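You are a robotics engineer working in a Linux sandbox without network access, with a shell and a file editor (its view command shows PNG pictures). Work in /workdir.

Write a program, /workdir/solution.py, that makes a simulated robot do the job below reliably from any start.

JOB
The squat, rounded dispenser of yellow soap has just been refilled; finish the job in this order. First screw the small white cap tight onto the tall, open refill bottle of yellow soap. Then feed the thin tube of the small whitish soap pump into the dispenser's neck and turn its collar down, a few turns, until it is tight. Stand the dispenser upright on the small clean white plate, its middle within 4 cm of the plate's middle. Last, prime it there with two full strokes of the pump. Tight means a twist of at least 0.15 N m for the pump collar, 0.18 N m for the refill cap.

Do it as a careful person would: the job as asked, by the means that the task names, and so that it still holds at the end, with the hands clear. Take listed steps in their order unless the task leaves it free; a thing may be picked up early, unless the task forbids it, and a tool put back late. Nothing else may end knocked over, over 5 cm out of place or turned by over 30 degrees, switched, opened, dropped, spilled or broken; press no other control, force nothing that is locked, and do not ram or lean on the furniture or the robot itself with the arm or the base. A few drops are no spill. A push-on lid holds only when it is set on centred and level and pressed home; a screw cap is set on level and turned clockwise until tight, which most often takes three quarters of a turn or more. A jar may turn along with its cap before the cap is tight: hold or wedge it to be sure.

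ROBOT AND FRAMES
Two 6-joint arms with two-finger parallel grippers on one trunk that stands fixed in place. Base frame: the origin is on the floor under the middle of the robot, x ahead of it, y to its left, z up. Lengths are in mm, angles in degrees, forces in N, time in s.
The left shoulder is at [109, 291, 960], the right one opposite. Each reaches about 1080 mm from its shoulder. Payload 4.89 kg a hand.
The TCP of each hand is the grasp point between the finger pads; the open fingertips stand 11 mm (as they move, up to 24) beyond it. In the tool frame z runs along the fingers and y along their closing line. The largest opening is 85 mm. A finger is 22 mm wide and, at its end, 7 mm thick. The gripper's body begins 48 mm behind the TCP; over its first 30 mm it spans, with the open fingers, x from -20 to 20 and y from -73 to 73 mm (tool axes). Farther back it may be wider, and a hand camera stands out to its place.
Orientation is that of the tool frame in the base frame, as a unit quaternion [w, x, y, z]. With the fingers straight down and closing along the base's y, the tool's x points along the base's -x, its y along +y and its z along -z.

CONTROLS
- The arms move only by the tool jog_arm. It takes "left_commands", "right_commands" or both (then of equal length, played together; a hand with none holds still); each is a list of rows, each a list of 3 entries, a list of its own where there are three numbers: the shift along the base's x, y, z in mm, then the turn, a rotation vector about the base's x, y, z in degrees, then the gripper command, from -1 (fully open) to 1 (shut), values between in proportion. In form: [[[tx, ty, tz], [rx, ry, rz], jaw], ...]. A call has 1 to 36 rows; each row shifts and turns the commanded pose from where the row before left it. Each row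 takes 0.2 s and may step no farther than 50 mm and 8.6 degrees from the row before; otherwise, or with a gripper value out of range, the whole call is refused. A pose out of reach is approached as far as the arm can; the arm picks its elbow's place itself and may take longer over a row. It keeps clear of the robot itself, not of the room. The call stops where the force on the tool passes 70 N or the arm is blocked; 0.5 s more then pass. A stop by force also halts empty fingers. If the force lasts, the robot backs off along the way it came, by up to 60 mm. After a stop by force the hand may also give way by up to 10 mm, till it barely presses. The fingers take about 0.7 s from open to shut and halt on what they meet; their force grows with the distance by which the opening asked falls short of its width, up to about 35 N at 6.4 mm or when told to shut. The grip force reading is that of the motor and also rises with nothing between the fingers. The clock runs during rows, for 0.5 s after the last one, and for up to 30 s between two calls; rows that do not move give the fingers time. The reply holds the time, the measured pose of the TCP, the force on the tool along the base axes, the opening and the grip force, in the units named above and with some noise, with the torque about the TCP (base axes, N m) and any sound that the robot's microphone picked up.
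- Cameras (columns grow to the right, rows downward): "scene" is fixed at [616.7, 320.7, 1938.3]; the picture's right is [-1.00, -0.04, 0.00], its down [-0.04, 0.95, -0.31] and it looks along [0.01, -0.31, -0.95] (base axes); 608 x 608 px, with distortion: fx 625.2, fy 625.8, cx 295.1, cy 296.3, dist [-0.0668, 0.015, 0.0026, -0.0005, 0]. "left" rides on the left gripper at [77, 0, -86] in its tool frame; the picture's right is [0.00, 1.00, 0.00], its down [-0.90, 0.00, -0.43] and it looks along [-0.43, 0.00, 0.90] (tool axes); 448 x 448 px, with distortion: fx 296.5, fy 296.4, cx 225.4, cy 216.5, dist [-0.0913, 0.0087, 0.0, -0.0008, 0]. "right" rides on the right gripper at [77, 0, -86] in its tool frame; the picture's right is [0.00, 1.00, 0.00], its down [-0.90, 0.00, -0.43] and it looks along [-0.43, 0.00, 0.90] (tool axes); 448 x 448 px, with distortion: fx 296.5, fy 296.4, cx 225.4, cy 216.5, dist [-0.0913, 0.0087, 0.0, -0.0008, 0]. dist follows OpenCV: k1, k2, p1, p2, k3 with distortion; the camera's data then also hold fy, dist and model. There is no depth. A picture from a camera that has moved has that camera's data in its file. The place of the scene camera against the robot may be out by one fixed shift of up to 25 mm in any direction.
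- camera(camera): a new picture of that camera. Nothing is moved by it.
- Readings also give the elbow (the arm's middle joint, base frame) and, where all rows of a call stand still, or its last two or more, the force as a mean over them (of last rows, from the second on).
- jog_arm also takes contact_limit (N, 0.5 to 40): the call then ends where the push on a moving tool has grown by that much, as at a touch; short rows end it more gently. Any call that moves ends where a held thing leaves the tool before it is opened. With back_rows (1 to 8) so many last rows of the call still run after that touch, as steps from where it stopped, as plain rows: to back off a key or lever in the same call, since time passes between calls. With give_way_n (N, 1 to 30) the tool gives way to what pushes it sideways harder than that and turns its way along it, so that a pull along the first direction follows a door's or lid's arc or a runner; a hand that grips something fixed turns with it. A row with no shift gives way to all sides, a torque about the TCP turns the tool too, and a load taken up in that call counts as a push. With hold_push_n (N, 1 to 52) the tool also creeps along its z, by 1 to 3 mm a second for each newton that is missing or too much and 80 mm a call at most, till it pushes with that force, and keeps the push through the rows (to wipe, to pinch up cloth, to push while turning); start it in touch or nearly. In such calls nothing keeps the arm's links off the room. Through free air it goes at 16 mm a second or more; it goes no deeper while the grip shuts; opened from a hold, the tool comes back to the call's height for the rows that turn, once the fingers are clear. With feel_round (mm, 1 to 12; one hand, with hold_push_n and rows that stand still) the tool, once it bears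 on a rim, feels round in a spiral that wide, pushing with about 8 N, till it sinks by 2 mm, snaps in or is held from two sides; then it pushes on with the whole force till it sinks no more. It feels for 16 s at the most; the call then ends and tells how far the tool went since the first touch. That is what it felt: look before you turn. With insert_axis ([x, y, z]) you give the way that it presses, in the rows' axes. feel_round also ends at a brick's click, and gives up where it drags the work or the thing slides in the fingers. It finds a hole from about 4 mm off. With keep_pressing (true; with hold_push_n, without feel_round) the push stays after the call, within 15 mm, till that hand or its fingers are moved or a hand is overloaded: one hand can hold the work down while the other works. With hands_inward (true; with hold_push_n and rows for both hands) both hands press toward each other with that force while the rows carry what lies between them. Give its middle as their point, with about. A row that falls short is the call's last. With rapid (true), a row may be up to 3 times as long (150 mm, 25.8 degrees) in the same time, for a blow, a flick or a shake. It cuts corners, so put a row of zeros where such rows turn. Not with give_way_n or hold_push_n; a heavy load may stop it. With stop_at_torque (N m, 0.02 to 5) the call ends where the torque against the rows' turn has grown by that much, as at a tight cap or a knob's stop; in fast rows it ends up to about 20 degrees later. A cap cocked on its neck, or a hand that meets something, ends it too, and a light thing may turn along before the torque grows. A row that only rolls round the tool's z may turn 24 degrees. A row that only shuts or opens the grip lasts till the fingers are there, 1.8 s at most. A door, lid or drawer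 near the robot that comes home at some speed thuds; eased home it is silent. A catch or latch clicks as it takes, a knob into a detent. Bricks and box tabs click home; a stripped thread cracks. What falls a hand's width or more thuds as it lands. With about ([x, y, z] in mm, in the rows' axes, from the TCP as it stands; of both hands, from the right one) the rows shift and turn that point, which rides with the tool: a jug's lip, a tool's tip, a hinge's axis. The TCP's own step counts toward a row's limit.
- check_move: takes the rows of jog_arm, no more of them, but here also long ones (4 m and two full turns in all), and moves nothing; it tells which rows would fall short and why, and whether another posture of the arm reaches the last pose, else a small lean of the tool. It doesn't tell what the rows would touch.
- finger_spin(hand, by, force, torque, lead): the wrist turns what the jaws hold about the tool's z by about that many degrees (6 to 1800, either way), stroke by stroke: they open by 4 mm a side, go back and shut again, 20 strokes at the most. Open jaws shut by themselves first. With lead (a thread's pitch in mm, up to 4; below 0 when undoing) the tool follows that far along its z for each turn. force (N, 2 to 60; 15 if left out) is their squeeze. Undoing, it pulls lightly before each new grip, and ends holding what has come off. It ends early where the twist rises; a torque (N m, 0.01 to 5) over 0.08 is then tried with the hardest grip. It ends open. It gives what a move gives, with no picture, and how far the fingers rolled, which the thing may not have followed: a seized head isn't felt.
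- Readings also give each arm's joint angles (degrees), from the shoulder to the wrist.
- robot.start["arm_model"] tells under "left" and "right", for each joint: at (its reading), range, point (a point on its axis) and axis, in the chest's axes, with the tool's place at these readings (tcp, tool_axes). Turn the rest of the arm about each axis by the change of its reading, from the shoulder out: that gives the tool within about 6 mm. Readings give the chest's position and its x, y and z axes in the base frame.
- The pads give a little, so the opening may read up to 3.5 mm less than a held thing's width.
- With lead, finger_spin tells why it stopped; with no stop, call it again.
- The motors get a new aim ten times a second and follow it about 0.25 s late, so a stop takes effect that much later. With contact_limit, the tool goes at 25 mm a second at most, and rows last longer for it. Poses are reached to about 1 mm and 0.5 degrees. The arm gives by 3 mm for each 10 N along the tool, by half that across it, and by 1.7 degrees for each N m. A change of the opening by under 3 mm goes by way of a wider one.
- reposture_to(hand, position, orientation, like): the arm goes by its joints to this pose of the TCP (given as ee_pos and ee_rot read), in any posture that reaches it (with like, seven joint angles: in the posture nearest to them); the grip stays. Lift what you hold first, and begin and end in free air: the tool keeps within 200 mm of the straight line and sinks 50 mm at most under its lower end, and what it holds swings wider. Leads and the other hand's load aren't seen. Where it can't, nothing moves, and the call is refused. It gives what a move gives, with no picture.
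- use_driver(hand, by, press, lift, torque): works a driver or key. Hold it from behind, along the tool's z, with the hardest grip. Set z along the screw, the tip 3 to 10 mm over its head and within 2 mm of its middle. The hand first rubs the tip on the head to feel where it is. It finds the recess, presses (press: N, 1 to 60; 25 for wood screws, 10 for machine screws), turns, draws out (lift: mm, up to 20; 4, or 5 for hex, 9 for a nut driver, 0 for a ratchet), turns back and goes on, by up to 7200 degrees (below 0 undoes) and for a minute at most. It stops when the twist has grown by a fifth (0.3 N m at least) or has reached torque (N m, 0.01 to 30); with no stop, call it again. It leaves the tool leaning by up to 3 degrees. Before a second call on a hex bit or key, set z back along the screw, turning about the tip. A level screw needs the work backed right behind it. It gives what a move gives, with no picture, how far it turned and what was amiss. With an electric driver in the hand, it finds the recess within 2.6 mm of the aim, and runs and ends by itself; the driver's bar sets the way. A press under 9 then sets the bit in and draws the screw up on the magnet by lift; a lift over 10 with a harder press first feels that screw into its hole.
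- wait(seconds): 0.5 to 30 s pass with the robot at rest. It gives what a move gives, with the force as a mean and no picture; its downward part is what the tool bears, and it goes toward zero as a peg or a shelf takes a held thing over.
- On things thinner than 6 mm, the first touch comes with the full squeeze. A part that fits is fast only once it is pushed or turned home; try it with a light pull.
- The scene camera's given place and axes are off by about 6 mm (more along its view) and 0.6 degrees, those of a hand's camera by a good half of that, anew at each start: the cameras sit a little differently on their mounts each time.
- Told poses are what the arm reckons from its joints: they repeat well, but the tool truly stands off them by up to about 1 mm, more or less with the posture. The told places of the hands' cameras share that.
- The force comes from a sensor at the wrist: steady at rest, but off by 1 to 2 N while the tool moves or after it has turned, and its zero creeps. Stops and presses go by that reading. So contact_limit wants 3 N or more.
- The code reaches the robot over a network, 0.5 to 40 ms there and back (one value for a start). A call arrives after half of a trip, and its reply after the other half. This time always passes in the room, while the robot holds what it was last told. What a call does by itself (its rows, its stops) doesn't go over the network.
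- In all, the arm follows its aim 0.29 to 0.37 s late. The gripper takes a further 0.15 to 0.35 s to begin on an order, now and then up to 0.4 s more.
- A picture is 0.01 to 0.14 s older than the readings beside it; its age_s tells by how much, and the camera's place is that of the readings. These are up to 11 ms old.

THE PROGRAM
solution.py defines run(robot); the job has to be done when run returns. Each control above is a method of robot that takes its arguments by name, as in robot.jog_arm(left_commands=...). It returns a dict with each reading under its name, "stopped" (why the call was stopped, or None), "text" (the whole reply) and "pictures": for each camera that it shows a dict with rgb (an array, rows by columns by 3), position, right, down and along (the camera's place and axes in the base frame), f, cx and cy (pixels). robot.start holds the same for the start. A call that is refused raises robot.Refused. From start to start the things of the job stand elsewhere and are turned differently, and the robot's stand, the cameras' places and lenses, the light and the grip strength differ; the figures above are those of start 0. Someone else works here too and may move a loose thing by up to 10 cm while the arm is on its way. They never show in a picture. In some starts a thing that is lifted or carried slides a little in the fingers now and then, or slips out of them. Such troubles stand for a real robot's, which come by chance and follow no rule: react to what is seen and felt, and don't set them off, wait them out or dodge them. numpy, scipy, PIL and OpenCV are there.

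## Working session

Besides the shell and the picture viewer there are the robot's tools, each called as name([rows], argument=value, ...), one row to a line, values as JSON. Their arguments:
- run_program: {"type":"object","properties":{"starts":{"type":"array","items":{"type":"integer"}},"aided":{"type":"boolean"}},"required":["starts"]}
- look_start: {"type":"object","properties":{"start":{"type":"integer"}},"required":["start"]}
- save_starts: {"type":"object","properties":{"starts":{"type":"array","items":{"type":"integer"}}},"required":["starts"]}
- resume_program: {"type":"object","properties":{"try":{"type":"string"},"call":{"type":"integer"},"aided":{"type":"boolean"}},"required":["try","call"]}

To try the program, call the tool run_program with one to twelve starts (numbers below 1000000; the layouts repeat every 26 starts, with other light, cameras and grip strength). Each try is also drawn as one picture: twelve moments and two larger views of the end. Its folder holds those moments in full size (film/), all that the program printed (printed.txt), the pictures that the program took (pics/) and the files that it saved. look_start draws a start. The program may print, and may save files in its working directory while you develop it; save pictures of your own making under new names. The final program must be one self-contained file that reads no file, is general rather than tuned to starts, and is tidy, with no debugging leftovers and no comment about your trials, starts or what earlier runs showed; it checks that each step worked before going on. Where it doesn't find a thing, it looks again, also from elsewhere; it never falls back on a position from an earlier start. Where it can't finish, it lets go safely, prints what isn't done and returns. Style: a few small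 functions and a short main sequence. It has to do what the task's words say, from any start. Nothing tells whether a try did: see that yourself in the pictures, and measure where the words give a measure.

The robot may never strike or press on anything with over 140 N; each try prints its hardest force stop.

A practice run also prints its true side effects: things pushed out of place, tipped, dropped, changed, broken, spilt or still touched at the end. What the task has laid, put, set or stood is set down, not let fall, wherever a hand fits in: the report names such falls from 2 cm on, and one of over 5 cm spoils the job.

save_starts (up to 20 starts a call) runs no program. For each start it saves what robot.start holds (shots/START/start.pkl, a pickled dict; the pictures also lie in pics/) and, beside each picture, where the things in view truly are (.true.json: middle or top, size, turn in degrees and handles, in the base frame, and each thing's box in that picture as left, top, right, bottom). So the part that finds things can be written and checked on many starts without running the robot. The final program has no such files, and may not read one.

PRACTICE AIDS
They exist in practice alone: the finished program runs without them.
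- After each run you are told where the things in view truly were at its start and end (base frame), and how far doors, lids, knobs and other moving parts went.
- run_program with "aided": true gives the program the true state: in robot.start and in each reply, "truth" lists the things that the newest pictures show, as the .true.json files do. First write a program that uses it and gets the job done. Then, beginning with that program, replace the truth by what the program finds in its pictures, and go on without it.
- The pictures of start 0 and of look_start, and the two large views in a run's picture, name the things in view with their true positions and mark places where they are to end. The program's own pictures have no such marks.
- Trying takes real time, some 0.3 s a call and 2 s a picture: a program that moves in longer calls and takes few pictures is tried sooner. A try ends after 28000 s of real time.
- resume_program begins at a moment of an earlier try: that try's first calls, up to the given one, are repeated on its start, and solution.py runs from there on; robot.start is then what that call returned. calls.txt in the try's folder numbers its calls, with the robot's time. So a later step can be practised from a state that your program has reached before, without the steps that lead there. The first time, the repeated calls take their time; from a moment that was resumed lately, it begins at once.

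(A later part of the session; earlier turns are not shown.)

```bash
mkdir -p /workdir/dev && cd /workdir && cat > dev/base.py <<'EOF'
import numpy as np, cv2, pickle
from scipy.spatial.transform import Rotation as Rot

def unit(v):
    v=np.asarray(v,float); return v/np.linalg.norm(v)
def frame(z,x):
    z=unit(z); x=np.asarray(x,float); x=unit(x-z*(x@z)); return np.column_stack([x,np.cross(z,x),z])
def heading(a):
    return np.array([np.cos(np.radians(a)),np.sin(np.radians(a)),0.])
def down(yaw):
    return frame([0,0,-1],-heading(yaw))
def side(yaw,pitch,up=1):
    p=np.radians(pitch)
    return frame(heading(yaw)*np.cos(p)+np.array([0,0,-np.sin(p)]),np.array([0,0,up]))
class Bot:
    def __init__(s,robot):
        s.r=robot; s.last=robot.start; s.n=0; s.log=[]
        s.jaw={h:(-1 if s.last[h+'_width']>83 else 1) for h in ('left','right')}
    def pose(s,h):
        q=s.last[h+'_ee_rot']; return np.array(s.last[h+'_ee_pos'],float),Rot.from_quat([*q[1:],q[0]]).as_matrix()
    def call(s,name,**k):
        r=getattr(s.r,name)(**k)
        if 'left_ee_pos' in r or 'right_ee_pos' in r: s.last={**s.last,**r}
        if r.get('stopped'): print('STOPPED',name,r['stopped'])
        return r
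    def jog(s,h,rows,**k):
        return s.call('jog_arm',**{h+'_commands':[[list(map(float,a)),list(map(float,b)),float(c)] for a,b,c in rows]},**k)
    def move(s,h,p=None,R=None,step=40,turn=8,**k):
        p0,R0=s.pose(h)
        d=np.zeros(3) if p is None else np.asarray(p,float)-p0
        w=np.zeros(3) if R is None else Rot.from_matrix(R@R0.T).as_rotvec(degrees=True)
        n=max(1,int(np.ceil(max(np.linalg.norm(d)/step,np.linalg.norm(w)/turn))))
        rows=[(d/n,w/n,s.jaw[h])]*n
        for i in range(0,n,36):
            r=s.jog(h,rows[i:i+36],**k)
            if r['stopped']: break
        return r
    def grip(s,h,width):
        s.jaw[h]=float(np.clip(1-2*width/85,-1,1))
        return s.jog(h,[([0,0,0],[0,0,0],s.jaw[h])])
    def pic(s,c,tag=''):
        r=s.call('camera',camera=c); p=r['pictures'][c]
        s.log.append(dict(tag=tag,cam=c,pic=p,state={k:v for k,v in s.last.items() if k not in('pictures','text')},truth=r.get('truth')))
        pickle.dump(s.log,open('log.pkl','wb'))
        return p
    def show(s,h,tag=''):
        L=s.last
        print(tag,h,'t',L['t'],L[h+'_ee_pos'],L[h+'_ee_rot'],'F',L[h+'_ft_force'],'M',L[h+'_moment'],'w',L[h+'_width'],L[h+'_finger_force'],'q',L[h+'_joint angles'])
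EOF
cat > dev/e1.py <<'EOF'
def run(robot):
    b=Bot(robot)
    print(robot.start.get('truth'))
    r=b.move('left',[720,356,1120],down(0)); print(r['text']); print(r.keys(), r['pictures'].keys())
    r=robot.camera(camera='left'); print(r['text']); print(r.keys())
    b.pic('left','pump hi')
    b.move('left',[750,356,1000],down(0)); b.show('left'); b.pic('left','pump mid')
    b.move('left',[750,356,950],down(0)); b.show('left'); b.pic('left','pump low')
    b.move('left',[750,356,1120],down(0))
    for yaw in (0,90,-90):
        b.move('left',[708,256,1120],down(yaw/2)); b.move('left',[708,256,1120],down(yaw)); b.show('left'); b.pic('left','disp')
    b.move('left',[500,400,1200],down(0))
    b.move('right',[730,-250,1130],down(0)); b.pic('right','cap hi')
    b.move('right',[730,-250,970],down(0)); b.pic('right','cap lo')
    b.move('right',[730,-250,1160],down(0))
    for yaw in (0,90,-90):
        b.move('right',[658,108,1150],down(yaw/2)); b.move('right',[658,108,1150],down(yaw)); b.show('right'); b.pic('right','bottle')
    b.move('right',[500,-300,1200],down(-90))
    b.move('right',[600,-200,1100],side(60,30)); b.show('right'); b.pic('right','side')
    b.move('right',[620,-20,1020],side(70,10)); b.show('right'); b.pic('right','side'); b.pic('scene')
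    b.move('right',[600,-200,1200],side(0,0)); b.show('right'); b.pic('right','wall')
    b.move('right',[600,-100,1300],side(20,-20)); b.show('right'); b.pic('right','wall')
    b.move('left',[600,450,1200],down(90))
    b.move('left',[620,400,1050],side(-60,20)); b.show('left'); b.pic('left','side')
    b.move('left',[660,340,990],side(-60,10)); b.show('left'); b.pic('left','side'); b.pic('scene')
EOF
cat dev/base.py dev/e1.py > solution.py
```

```text
(no output)
```

run_program(starts=[0], aided=true)

```text
start 0: the program ran to its end; ended at 57 s after 48 calls; force stops 0; side effects: none; picture: runs/003_start0/film.png
truly, at the start (base frame, mm): soap refill bottle middle [658.0, 108.0, 993.0], turned -138.0 degrees; soap dispenser middle [708.0, 256.0, 965.0], turned 139.0 degrees; side plate top [940.0, 80.0, 906.0], turned -90.0 degrees; soap pump middle [703.0, 351.0, 912.0], slid to -0.0 (shut 0.0, open 11.0); pump collar middle [785.0, 358.0, 914.0], turned -89.0 degrees
truly, at the end (base frame, mm): soap refill bottle middle [658.0, 108.0, 993.0], turned -138.0 degrees; soap dispenser middle [708.0, 256.0, 965.0], turned 139.0 degrees; side plate top [940.0, 80.0, 906.0], turned -90.0 degrees; soap pump middle [703.0, 351.0, 912.0], slid to -0.0 (shut 0.0, open 11.0); pump collar middle [785.0, 358.0, 914.0], turned -89.0 degrees; refill cap middle [730.0, -250.0, 909.0], turned -90.0 degrees; side plate middle [940.0, 80.0, 910.0], turned -90.0 degrees; dish brush middle [839.0, 675.0, 922.0], turned -24.0 degrees; dish drainer middle [1048.0, 423.0, 950.0], turned -90.0 degrees; funnel middle [955.0, -115.0, 962.0], turned -90.0 degrees; kitchen scale tare button middle [879.0, -355.0, 919.0], slid to -0.0 (shut 0.0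, open 2.0)
truly, parts that move: soap pump slides from 0 (shut) to 11 (open) mm: -0 at the start, -0 to -0 on the way, -0 at the end; dishwasher program dial turns from 0 (shut) to 240 (open) degrees: 0 at the start, 0 to 0 on the way, 0 at the end; dishwasher power button slides from 0 (shut) to 2 (open) mm: -0 at the start, -0 to -0 on the way, -0 at the end; dishwasher start button slides from 0 (shut) to 2 (open) mm: -0 at the start, -0 to -0 on the way, -0 at the end; kitchen scale tare button slides from 0 (shut) to 2 (open) mm: -0 at the start, -0 to -0 on the way, -0 at the end; top right drawer unit drawer slides from 0 (shut) to 575 (open) mm: 0 at the start, 0 to 0 on the way, 0 at the end; kettle switch turns from 0 (shut) to 14 (open) degrees: 0 at the start, 0 to 0 on the way, 0 at the end
h', 'right_finger_force', 'right_joint angles', 'right_elbow', "left joints allow a turn about the tool's z of", 'chest position', 'chest axes', 'truth', 'pictures']) dict_keys([])
taken
dict_keys(['stopped', 'text', 'taken', 'truth', 'pictures'])
 left t 3.5 [750.0, 356.0, 1000.0] [0.0, 0.0, 1.0, 0.0] F [0.0, -0.6, 0.5] M [0.07, -0.01, 0.0] w 85.3 0.2 q [-5.9, 28.0, 0.0, 75.8, 103.7, 90.0, -5.9]
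 left t 4.5 [750.2, 356.4, 949.7] [-0.001, 0.0, 1.0, 0.0] F [-0.1, 0.0, 0.4] M [-0.01, -0.04, 0.02] w 85.3 0.0 q [-5.9, 30.0, 0.0, 80.3, 110.3, 90.0, -5.9]
 left t 8.1 [708.1, 256.1, 1120.5] [0.0, 0.0, 1.0, -0.003] F [0.1, -0.2, -0.2] M [0.02, 0.01, 0.0] w 85.3 0.1 q [2.5, 22.5, 0.0, 66.1, 88.6, 89.6, 2.4]
 left t 11.8 [708.1, 256.0, 1120.3] [0.001, -0.707, 0.707, 0.001] F [2.2, 0.1, 1.5] M [-0.13, 0.24, 0.16] w 85.3 0.0 q [2.7, 22.5, 0.0, 66.0, 88.6, 90.1, 92.7]
 left t 17.6 [707.3, 256.1, 1119.4] [-0.001, 0.707, 0.707, -0.001] F [-1.8, -0.9, -0.8] M [0.24, -0.22, -0.13] w 85.3 0.1 q [2.6, 22.5, 0.0, 66.2, 88.6, 90.0, -87.3]
 right t 30.1 [657.9, 108.9, 1149.8] [-0.004, 0.0, 1.0, 0.0] F [-0.4, -0.3, 0.0] M [0.04, -0.04, -0.02] w 85.3 0.0 q [31.8, 52.3, 0.0, 11.7, 63.6, 89.8, 31.8]
 right t 33.9 [657.9, 108.1, 1149.9] [0.0, 0.707, -0.707, 0.0] F [-1.1, 1.9, -1.2] M [-0.25, -0.15, 0.13] w 85.3 0.0 q [31.8, 51.0, 0.0, 14.2, 65.2, 90.0, -58.3]
 right t 39.8 [657.5, 107.7, 1150.2] [0.0, 0.708, 0.706, 0.0] F [0.7, -2.1, 1.0] M [0.28, 0.09, -0.14] w 85.3 0.1 q [31.8, 51.0, 0.0, 14.1, 65.1, 90.0, 122.0]
 right t 45.0 [600.2, -198.8, 1100.3] [-0.245, 0.752, 0.436, 0.43] F [2.4, -4.9, 1.0] M [0.17, 0.18, 0.37] w 85.3 0.0 q [-12.5, -0.7, 0.0, 122.6, 149.0, 35.0, 121.6]
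 right t 46.8 [620.2, -20.6, 1018.7] [-0.37, 0.628, 0.436, 0.527] F [2.3, -5.8, 0.8] M [-0.08, 0.05, 0.39] w 85.3 0.0 q [4.9, 36.2, 0.0, 112.7, 216.6, 26.7, 160.2]
 right t 48.8 [606.9, -140.8, 1139.9] [-0.12, 0.71, 0.172, 0.672] F [3.1, -5.5, 0.9] M [-0.03, 0.1, 0.73] w 85.3 0.0 q [8.2, 14.7, 0.0, 128.7, 229.3, 74.5, 175.4]
 right t 49.9 [605.3, -129.3, 1182.9] [-0.109, 0.675, 0.168, 0.71] F [3.4, -5.5, 1.2] M [-0.11, 0.07, 0.77] w 85.3 0.0 q [10.8, 13.8, 0.0, 125.6, 231.2, 78.1, 175.2]
 left t 55.5 [619.6, 399.8, 1049.6] [0.285, 0.71, -0.408, 0.499] F [1.7, 3.7, 1.1] M [-0.17, 0.25, -0.37] w 85.3 0.1 q [-37.9, 5.2, 0.0, 118.4, 103.5, 21.2, 68.4]
 left t 56.9 [659.8, 339.4, 989.8] [0.322, 0.665, -0.386, 0.553] F [1.3, 3.6, 1.1] M [-0.07, 0.24, -0.35] w 85.3 0.0 q [-30.3, 20.8, 0.0, 123.5, 141.4, 10.5, 87.1]
```

```bash
cd /workdir && ls runs/003_start0 runs/003_start0/pics runs/003_start0/film; head -c 3500 runs/003_start0/printed.txt; echo; head -20 runs/003_start0/calls.txt
cat > dev/mont.py <<'EOF'
import sys,glob,cv2,numpy as np,os
def mont(files,out,cols=4,scale=1.0):
    ims=[]
    for f in files:
        im=cv2.imread(f); im=cv2.resize(im,(int(448*scale),)*2,interpolation=cv2.INTER_CUBIC)
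        cv2.putText(im,os.path.basename(f)[:-4],(4,14),0,.5,(0,255,0),1); ims.append(im)
    while len(ims)%cols: ims.append(ims[0]*0)
    cv2.imwrite(out,np.vstack([np.hstack(ims[i:i+cols]) for i in range(0,len(ims),cols)]))
if __name__=='__main__':
    d=glob.glob('runs/%s_*'%sys.argv[1])[0]; fs=sorted(glob.glob(d+'/pics/*.png'))
    sel=eval('[fs[i] for i in np.r_[%s] if i<len(fs)]'%sys.argv[2])
    mont(sel,'v/a.png',int(sys.argv[3]) if len(sys.argv)>3 else 4,float(sys.argv[4]) if len(sys.argv)>4 else 1)
EOF
python3 dev/mont.py 003 0:20
```

```text
runs/003_start0:
calls.txt
film
film.png
log.pkl
pics
printed.txt
solution.py

runs/003_start0/film:
00_0s.png
01_6s.png
02_12s.png
03_18s.png
04_23s.png
05_29s.png
06_38s.png
07_45s.png
08_47s.png
09_53s.png
10_57s.png
11_57s.png

runs/003_start0/pics:
000_left.json
000_left.png
000_right.json
000_right.png
000_scene.json
000_scene.png
002_left.json
002_left.png
003_left.json
003_left.png
005_left.json
005_left.png
007_left.json
007_left.png
012_left.json
012_left.png
016_left.json
016_left.png
020_left.json
020_left.png
024_right.json
024_right.png
026_right.json
026_right.png
031_right.json
031_right.png
034_right.json
034_right.png
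038_right.json
038_right.png
042_right.json
042_right.png
044_right.json
044_right.png
045_scene.json
045_scene.png
047_right.json
047_right.png
049_right.json
049_right.png
053_left.json
053_left.png
055_left.json
055_left.png
056_scene.json
056_scene.png
[{'name': 'soap refill bottle', 'centre': [658.0, 108.0, 993.0], 'size': [67.0, 66.0, 186.0], 'yaw': -138.0, 'tilt': 0, 'foot_top_z': [900.0, 1086.0]}, {'name': 'soap dispenser', 'centre': [708.0, 256.0, 965.0], 'size': [91.0, 48.0, 131.0], 'yaw': 139.0, 'tilt': 0, 'foot_top_z': [900.0, 1031.0]}, {'name': 'side plate', 'top': [940.0, 80.0, 906.0], 'size': [117.0, 117.0], 'yaw': -90.0}, {'name': 'soap pump', 'centre': [703.0, 351.0, 912.0], 'handles': [[697.0, 356.0, 914.0]], 'moves': 'slides', 'axis': [1.0, 0.02, 0.0], 'now': -0.0, 'shut_open': [0.0, 11.0]}, {'name': 'pump collar', 'centre': [785.0, 358.0, 914.0], 'size': [29.0, 29.0, 128.0], 'yaw': -89.0, 'tilt': 90, 'foot_top_z': [894.0, 934.0]}]
t: 2.0
left_ee_pos: [720.1, 355.9, 1120.0]
left_ee_rot: [-0.001, 0.0, 1.0, 0.001]
left_ft_force: [-0.1, -0.1, 0.4]
left_moment: [0.02, -0.03, 0.0]
left_width: 85.3
left_finger_force: 0.1
left_joint angles: [-6.1, 21.9, 0.0, 67.0, 88.8, 90.1, -6.1]
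left_elbow: [217.9, 430.1, 1354.0]
right_ee_pos: [381.8, -65.6, 1285.4]
right_ee_rot: [0.001, 0.0, 1.0, 0.0]
right_ft_force: [-0.1, 0.1, -0.2]
right_moment: [0.0, 0.01, -0.01]
right_width: 85.3
right_finger_force: 0.0
right_joint angles: [31.5, -0.8, 0.0, 69.5, 68.8, 90.0, 31.5]
right_elbow: [51.0, -417.1, 1385.1]
left joints allow a turn about the tool's z of: [170.0, -180.0]
chest position: [-0.2, -0.2, 959.9]
chest axes: [[1.0, -0.0001, 0.0002], [0.0001, 1.0, 0.0], [-0.0002, 0.0, 1.0]]
dict_keys(['stopped', 'text', 't', 'left_ee_pos', 'left_ee_rot', 'left_ft_force', 'left_moment', 'left_width', 'left_finger_force', 'left_joint angles', 'left_elbow', 'right_ee_pos', 'right_ee_rot', 'right_ft_force', 'right_moment', 'right_width', 'right_finger_force', 'right_joint angles', 'right_elbow', "left joints allow a turn about the tool's z of", 'chest position', 'chest axes', 'truth', 'pictures']) dict_keys([])
taken
dict_keys(['stopped', 'text', 'taken', 'truth', 'pictures'])
 left t 3.5 [750.0, 356.0, 1000.0] [0.0, 0.0, 1.0, 0.0] F [0.0, -0.6, 0.5] M [0.07, -0.01, 0.0] w 85.3 0.2 q [-5.9, 28.0, 0.0, 75.8, 103.7, 90.0, -5.9]
 left t 4.5 [750.2, 356.4, 949.7] [-0.001, 0.0, 1.0, 0.0] F [-0.1, 0.0, 0.4] M [-0.01, -0.04, 0.02] w 85.3 0.0 q [-5.9, 30.0, 0.0, 80.3, 110.3, 90.0, -5.9]
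 left t 8.1 [708.1, 256.1, 1120.5] [0.0, 0.0, 1.0, -0.003] F [0.1, -0.2, -0.2] M [0.02, 0.01, 0.0] w 85.3 0.1 q [2.5, 22.5, 0.0, 66.1, 88.6, 89.6, 2.4]
 left t 11.8 [708.1, 256.0, 1120.3] [0.001, -0.707, 0.707, 0.001] F [2.2, 0.1, 1.5] M [-0.13, 0.24, 0.16] w 85.3 0.0 q [2.7, 22.5, 0.0, 66.0, 88.6, 90.1, 92.7]
 left t 17.6 [707.3, 256.1, 1119.4] [-0.001, 0.707, 0.707, -0.001] F [-1.8, -0.9, -0.8] M [0.24, -0.22, -0.13] w 85.3 0.1 q [2.6, 22.5, 0.0, 66.2, 88.6, 90.0, -87.3]
 right t 30.1 [657.9, 108.9, 1149.8] [-0.004, 0.0, 1.0, 0.0] F [-0.4, -0.3, 0.0] M [0.04, -0.04, -0.02] w 85.3 0.0 q [31.8, 52.3, 0.0, 11.7, 63.6, 89.8, 31.8]
 right t 33.9 [657.9, 108.1, 1149.9] [0.0, 0.707, -0.707, 0.0] F [-1.1, 1.9, -1.2] M [-0.25, -0.15, 0.13] w 85.3 0.0 q [31.8, 51.0, 0.0, 14.2, 65.2, 90.0, -58.3]
 right t 39.8 [657.5, 107.7, 1150.2] [0.0, 0.708, 0.706, 0.0] F [0.7, -2.1, 1.0] M [0.28, 0.09, -0.14] w 85.3 0.1 q [31.8, 51.0, 0.0, 14.1, 65.1, 90.0, 122.0]
 right t 45.0 [600.2, -198.8, 1100.3] [-0.245, 0.752, 0.436, 0.43] F [2.4, -4.9, 1.0] M [0.17, 0.18, 0.37] w 85.3 0.0 q [-12.5, -0.7, 0.0, 122.6, 149.0, 35.0, 121.6]
 right t 46.8 [620.2, -20.6, 1018.7] [-0.37, 0.628, 0.436, 0.527] F [2.3, -5.8, 0.8] M [-0.08, 0.05, 0.39] w 85.3 0.0 q [4.9, 
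1 2.0 s jog_arm
2 2.0 s camera
3 2.1 s camera
4 3.5 s jog_arm
5 3.5 s camera
6 4.5 s jog_arm
7 4.5 s camera
8 6.1 s jog_arm
9 7.3 s jog_arm
10 8.1 s jog_arm
11 8.2 s camera
12 10.0 s jog_arm
13 11.8 s jog_arm
14 11.8 s camera
15 15.8 s jog_arm
16 17.6 s jog_arm
17 17.6 s camera
18 20.6 s jog_arm
19 23.4 s jog_arm
20 23.4 s camera
```

View /workdir/v/a.png

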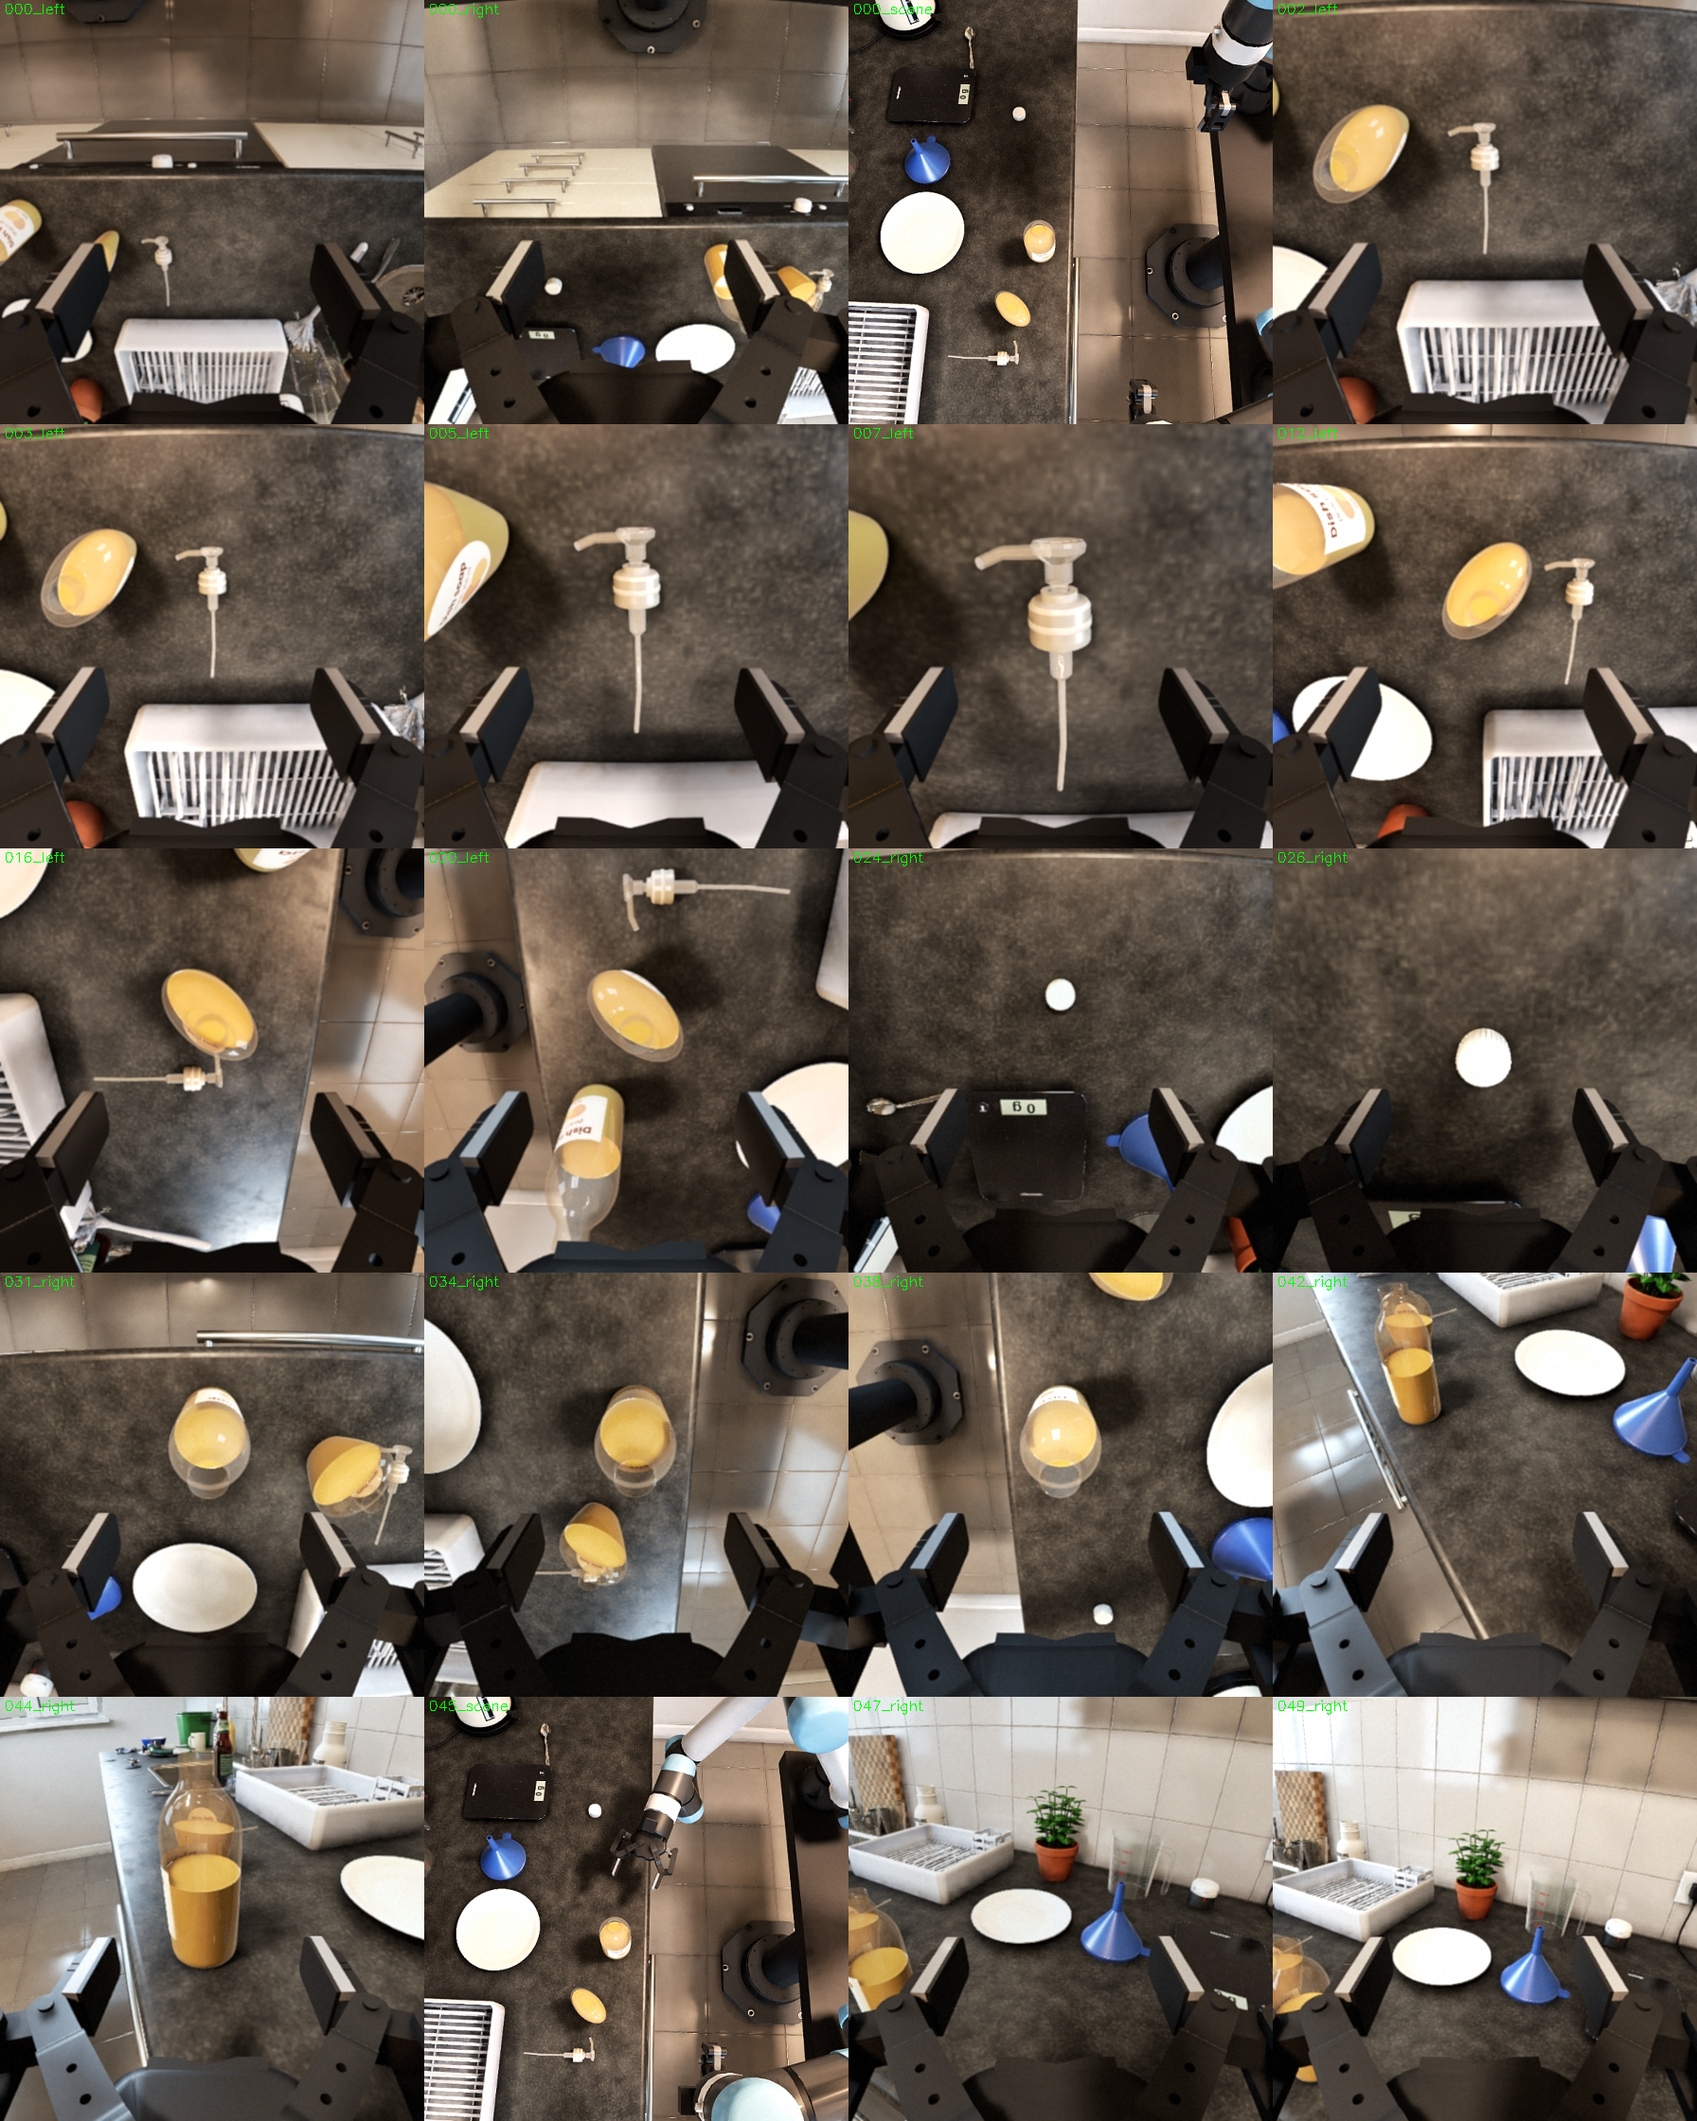

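View /workdir/runs/003_start0/film.png

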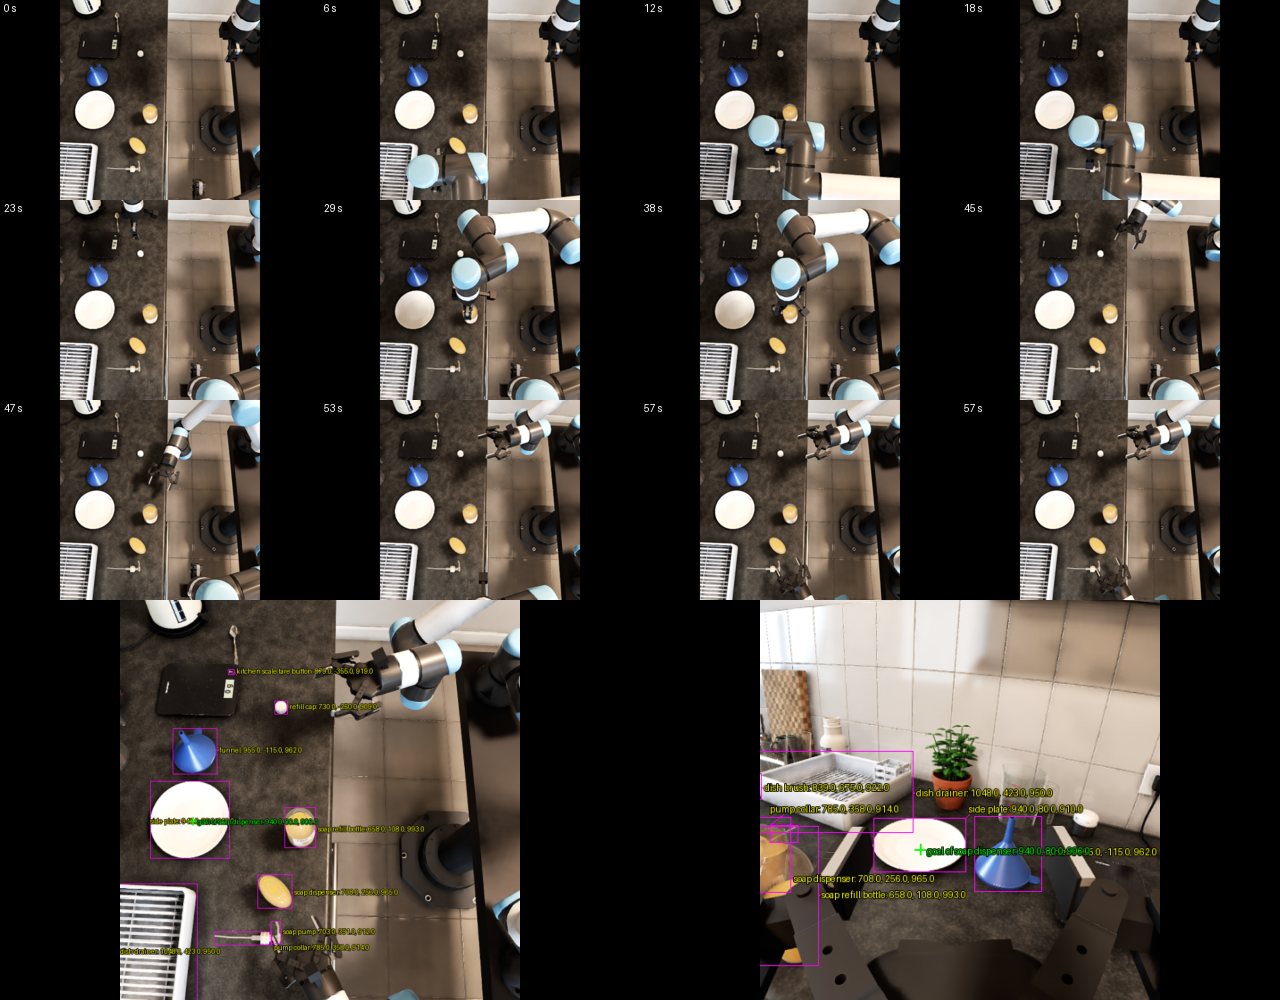

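```bash
cd /workdir && python3 dev/mont.py 003 6,20,21,12 2 1.9
```

```text
(no output)
```

View /workdir/v/a.png

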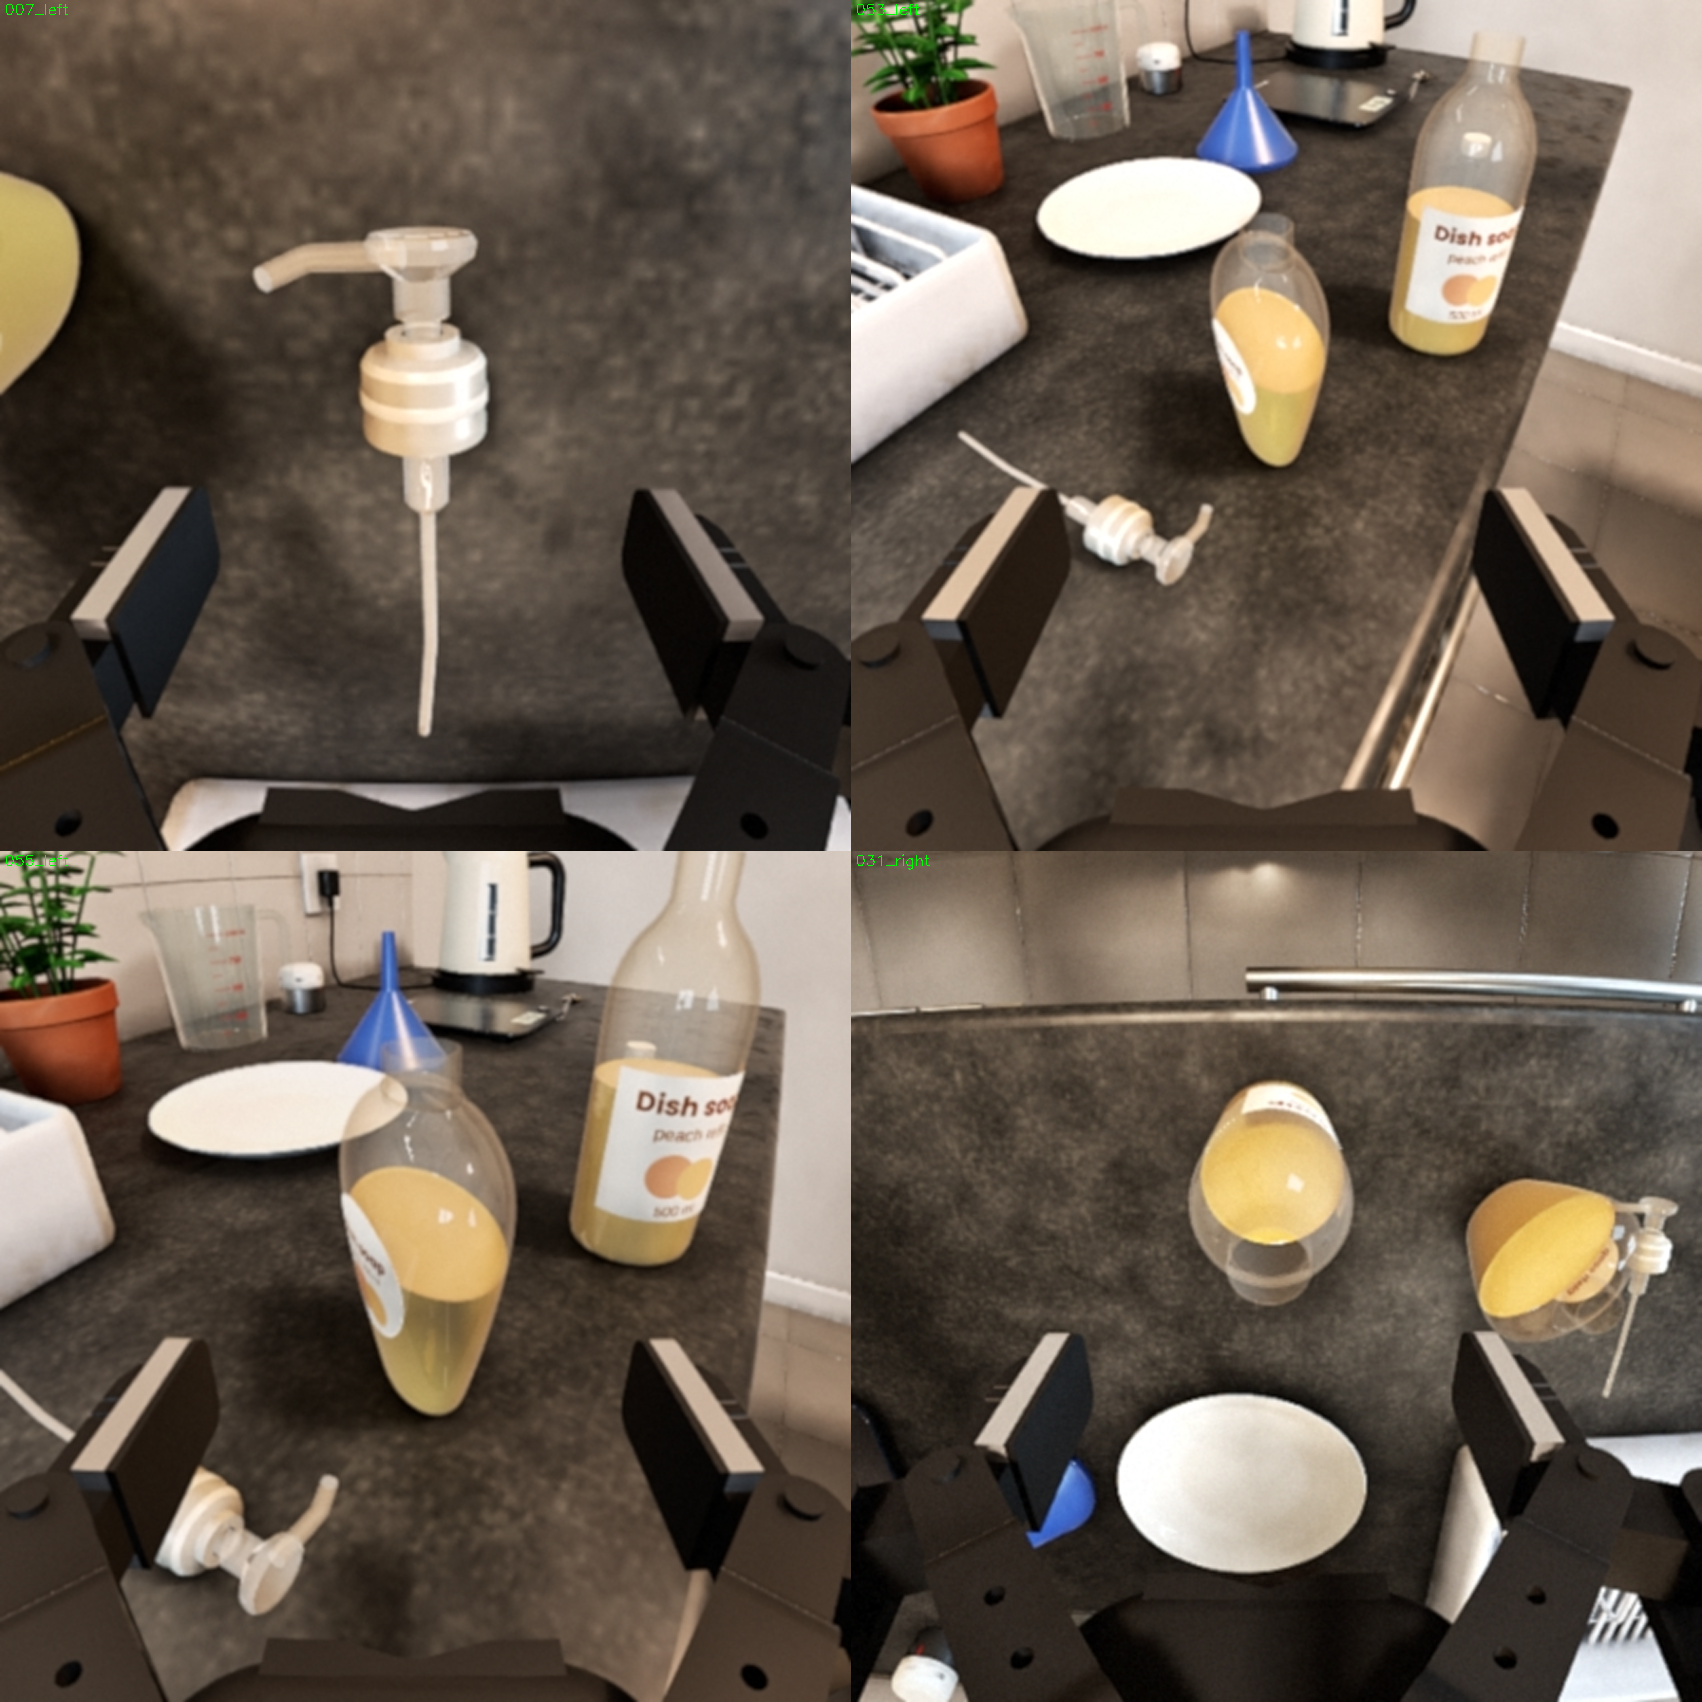

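```bash
cd /workdir && cat > dev/cam.py <<'EOF'
import numpy as np, cv2, pickle, glob, itertools
from scipy.spatial.transform import Rotation as Rot
from scipy.optimize import least_squares
np.set_printoptions(precision=2,suppress=True,linewidth=200)
class View:
    def __init__(s,p,fix=np.zeros(6)):
        s.p=p; s.rgb=np.asarray(p['rgb'])
        R=Rot.from_matrix(np.column_stack([p['right'],p['down'],p['along']])).as_matrix()
        s.o=np.array(p['position'],float)+R@fix[:3]; s.R=R@Rot.from_rotvec(fix[3:6],degrees=True).as_matrix()
        s.K=np.array([[p['f'],0,p['cx']],[0,p.get('fy',p['f']),p['cy']],[0,0,1.]]); s.d=np.array(p['dist'],float)
    def proj(s,X):
        c=(np.asarray(X,float)-s.o)@s.R; x=c[...,0]/c[...,2]; y=c[...,1]/c[...,2]; r=x*x+y*y
        k1,k2,p1,p2,k3=s.d; g=1+r*(k1+r*(k2+r*k3))
        u=x*g+2*p1*x*y+p2*(r+2*x*x); v=y*g+p1*(r+2*y*y)+2*p2*x*y
        out=np.stack([u*s.K[0,0]+s.K[0,2],v*s.K[1,1]+s.K[1,2]],-1)
        out[(c[...,2]<1)|(r>2)]=-1000
        return out
    def rays(s,uv):
        n=cv2.undistortPointsIter(np.asarray(uv,float).reshape(-1,1,2),s.K,s.d,None,None,(3,30,1e-9)).reshape(-1,2)
        return np.c_[n,np.ones(len(n))]@s.R.T
    def onz(s,uv,z):
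        d=s.rays(uv); return s.o+d*((z-s.o[2])/d[:,2])[:,None]
    def sample(s,X,interp=cv2.INTER_CUBIC):
        m=s.proj(X).astype(np.float32); return cv2.remap(s.rgb,m[...,0],m[...,1],interp)
def load(n):
    return pickle.load(open(glob.glob('runs/%s_*/log.pkl'%n)[0],'rb'))
def plane(v,o,a,b,ra,rb,res,grid=10):
    A=np.arange(*ra,res); B=np.arange(*rb,res)[::-1]
    X=np.array(o,float)+A[None,:,None]*np.array(a,float)+B[:,None,None]*np.array(b,float)
    im=v.sample(X)[:,:,::-1].copy(); ov=im.copy()
    for t in range(int(np.ceil(ra[0]/grid))*grid,int(ra[1]),grid):
        u=int(round((t-ra[0])/res)); cv2.line(ov,(u,0),(u,len(B)),(0,255,0),1)
    for t in range(int(np.ceil(rb[0]/grid))*grid,int(rb[1]),grid):
        u=len(B)-1-int(round((t-rb[0])/res)); cv2.line(ov,(0,u),(len(A),u),(0,255,0),1)
    im=cv2.addWeighted(im,.8,ov,.2,0)
    for t in range(int(np.ceil(ra[0]/grid))*grid,int(ra[1]),grid): cv2.putText(im,str(t),(int((t-ra[0])/res)-8,12),0,.4,(0,255,255),1)
    for t in range(int(np.ceil(rb[0]/grid))*grid,int(rb[1]),grid): cv2.putText(im,str(t),(0,len(B)+3-int((t-rb[0])/res)),0,.4,(0,255,255),1)
    return im
def matches(pics,c,z=900,half=260,res=1.0,fix=np.zeros(6)):
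    g=np.arange(-half,half,res); X=np.stack([*np.meshgrid(c[0]+g,c[1]+g),np.full((len(g),)*2,z)],-1)
    maps=[]
    for p in pics:
        v=View(p,fix); uv=v.proj(X); im=cv2.cvtColor(v.sample(X),cv2.COLOR_RGB2GRAY).astype(np.float32)
        ok=(uv[...,0]>3)&(uv[...,0]<444)&(uv[...,1]>3)&((uv[...,1]<240)|((abs(uv[...,0]-224)<90)&(uv[...,1]<370)))
        im=np.log(im+10); im=cv2.GaussianBlur(im,(0,0),1.2)-cv2.GaussianBlur(im,(0,0),5)
        maps.append((v,im,cv2.erode(ok.astype(np.uint8),np.ones((41,41)))))
    out=[];h=16;S=12
    for i,j in itertools.combinations(range(len(pics)),2):
        a,b=maps[i],maps[j];A=[];B=[]
        for r in range(h+S,len(g)-h-S,24):
            for q in range(h+S,len(g)-h-S,24):
                if not(a[2][r,q] and b[2][r,q]): continue
                m=cv2.matchTemplate(b[1][r-h-S:r+h+S+1,q-h-S:q+h+S+1],a[1][r-h:r+h+1,q-h:q+h+1],cv2.TM_CCOEFF_NORMED)
                _,s,_,(x,y)=cv2.minMaxLoc(m)
                if s<.6 or not(0<x<2*S and 0<y<2*S): continue
                dx=.5*(m[y,x-1]-m[y,x+1])/(m[y,x-1]-2*s+m[y,x+1]); dy=.5*(m[y-1,x]-m[y+1,x])/(m[y-1,x]-2*s+m[y+1,x])
                A.append(X[r,q]);B.append(X[r,q]+res*np.array([x+dx-S,y+dy-S,0]))
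        if len(A)>3: out.append((i,j,a[0].proj(A),b[0].proj(B)))
    return out
def calib(pics,c,zs=20):
    M=matches(pics,c)
    def f(x):
        V=[View(p,x) for p in pics]
        return np.concatenate([(V[i].onz(a,900+x[6])-V[j].onz(b,900+x[6]))[:,:2].ravel() for i,j,a,b in M]+[x/np.array([3,3,3,.3,.3,.3,zs])])
    r=least_squares(f,np.zeros(7),loss='cauchy',f_scale=.5)
    print([(i,j,len(a)) for i,j,a,b in M]); print('before',np.median(abs(f(np.zeros(7)))),'after',np.median(abs(r.fun)),r.x)
    return r.x
EOF
cat > dev/t1.py <<'EOF'
import sys; sys.path.insert(0,'dev')
from cam import *
L=load('003')
for e in L:
    if e['cam']=='scene': continue
    h=e['cam'];q=e['state'][h+'_ee_rot'];R=Rot.from_quat([*q[1:],q[0]]).as_matrix();v=View(e['pic'])
    print(e['tag'],h,(v.o-e['state'][h+'_ee_pos'])@R,Rot.from_matrix(R.T@v.R).as_euler('xyz',degrees=True),e['pic']['age_s'])
lp=[e['pic'] for e in L if e['cam']=='left']
x=calib(lp,[708,256]); calib(lp[:6],[708,256],.01);calib(lp[3:6],[708,256],.01)
rp=[e['pic'] for e in L if e['cam']=='right']
calib(rp[2:7],[708,100]);calib(rp[2:5],[708,100],.01)
a=plane(View(lp[2],x),[697,356,914],[1,0,0],[0,1,0],(-15,165),(-50,25),.125,5)
ims=[]
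for p in lp[6:8]:
    v=View(p,x); c=np.array([708,256,900.]); d=c-v.o; d[2]=0; d/=np.linalg.norm(d)
    ims.append(plane(v,c,[d[1],-d[0],0],[0,0,1],(-60,60),(-15,200),.25))
v=View(lp[6],x); c=np.array([658,108,900.]); d=c-v.o; d[2]=0; d/=np.linalg.norm(d)
ims.append(plane(v,c,[d[1],-d[0],0],[0,0,1],(-60,60),(-15,200),.25))
cv2.imwrite('v/a.png',np.vstack([a,np.hstack(ims)]))
EOF
python3 dev/t1.py
```

```text
pump hi left [ 77.37  -0.33 -86.45] [-25.45  -0.05  90.03] 0.101
pump mid left [ 77.3  -0.1 -87.2] [-25.42   0.01  90.03] 0.095
pump low left [ 77.57  -0.5  -86.75] [-25.53  -0.    90.02] 0.124
disp left [ 77.6   -0.12 -86.9 ] [-25.47  -0.11  90.  ] 0.103
disp left [ 77.05   0.8  -87.02] [-25.44   0.01  89.94] 0.093
disp left [ 76.8   -0.65 -87.1 ] [-25.47   0.07  89.93] 0.122
cap hi right [ 77.1   -0.73 -85.1 ] [-25.45  -0.07  90.  ] 0.096
cap lo right [ 76.8  -1.  -85.1] [-25.45  -0.01  90.02] 0.123
bottle right [ 77.28  -1.1  -85.08] [-25.52   0.03  90.04] 0.111
bottle right [ 77.6   0.3 -85. ] [-25.49   0.01  89.96] 0.1
bottle right [ 76.2   -0.12 -84.8 ] [-25.56  -0.05  90.02] 0.096
side right [ 74.96   0.67 -86.28] [-25.45  -0.08  90.06] 0.116
side right [ 75.82   0.24 -87.  ] [-25.54  -0.05  89.97] 0.093
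wall right [ 75.44   0.36 -86.46] [-25.52   0.04  89.96] 0.092
wall right [ 75.7    0.54 -86.98] [-25.56   0.06  90.06] 0.097
side left [ 77.47   0.64 -86.6 ] [-25.47   0.09  90.  ] 0.095
side left [ 77.98   0.51 -86.02] [-25.45  -0.06  89.98] 0.106
[(0, 1, 63), (0, 2, 33), (0, 3, 88), (0, 4, 88), (0, 5, 46), (0, 6, 26), (0, 7, 9), (1, 2, 33), (1, 3, 39), (1, 4, 35), (1, 5, 32), (1, 6, 5), (1, 7, 4), (2, 3, 23), (2, 4, 19), (2, 5, 16), (2, 6, 5), (3, 4, 125), (3, 5, 101), (3, 6, 38), (3, 7, 14), (4, 5, 15), (4, 6, 53), (4, 7, 17), (5, 6, 31), (5, 7, 7), (6, 7, 85)]
before 3.7737655639768946 after 0.4238978886036193 [ 1.44  4.53  7.41 -0.02  0.06  0.21  1.16]
[(0, 1, 63), (0, 2, 33), (0, 3, 88), (0, 4, 88), (0, 5, 46), (1, 2, 33), (1, 3, 39), (1, 4, 35), (1, 5, 32), (2, 3, 23), (2, 4, 19), (2, 5, 16), (3, 4, 125), (3, 5, 101), (4, 5, 15)]
before 3.769433021691043 after 0.3143343280211184 [1.33 4.23 8.59 0.01 0.02 0.39 0.  ]
[(0, 1, 125), (0, 2, 101), (1, 2, 15)]
before 4.599773406944223 after 0.2201862440140303 [ 2.    5.57  0.44 -0.07  0.01  0.03  0.  ]
[(0, 1, 107), (0, 2, 121), (0, 3, 92), (0, 4, 6), (1, 2, 76), (1, 3, 72), (1, 4, 20), (2, 3, 95), (2, 4, 26), (3, 4, 112)]
before 4.433012962330849 after 0.4278051748021028 [ 2.08  2.64 -6.66 -0.41 -0.03  0.26  0.32]
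[(0, 1, 107), (0, 2, 121), (1, 2, 76)]
before 4.262826918751216 after 0.33839275651334333 [ -6.08 -24.23 114.47  -0.35   3.88  -8.29   0.  ]
```

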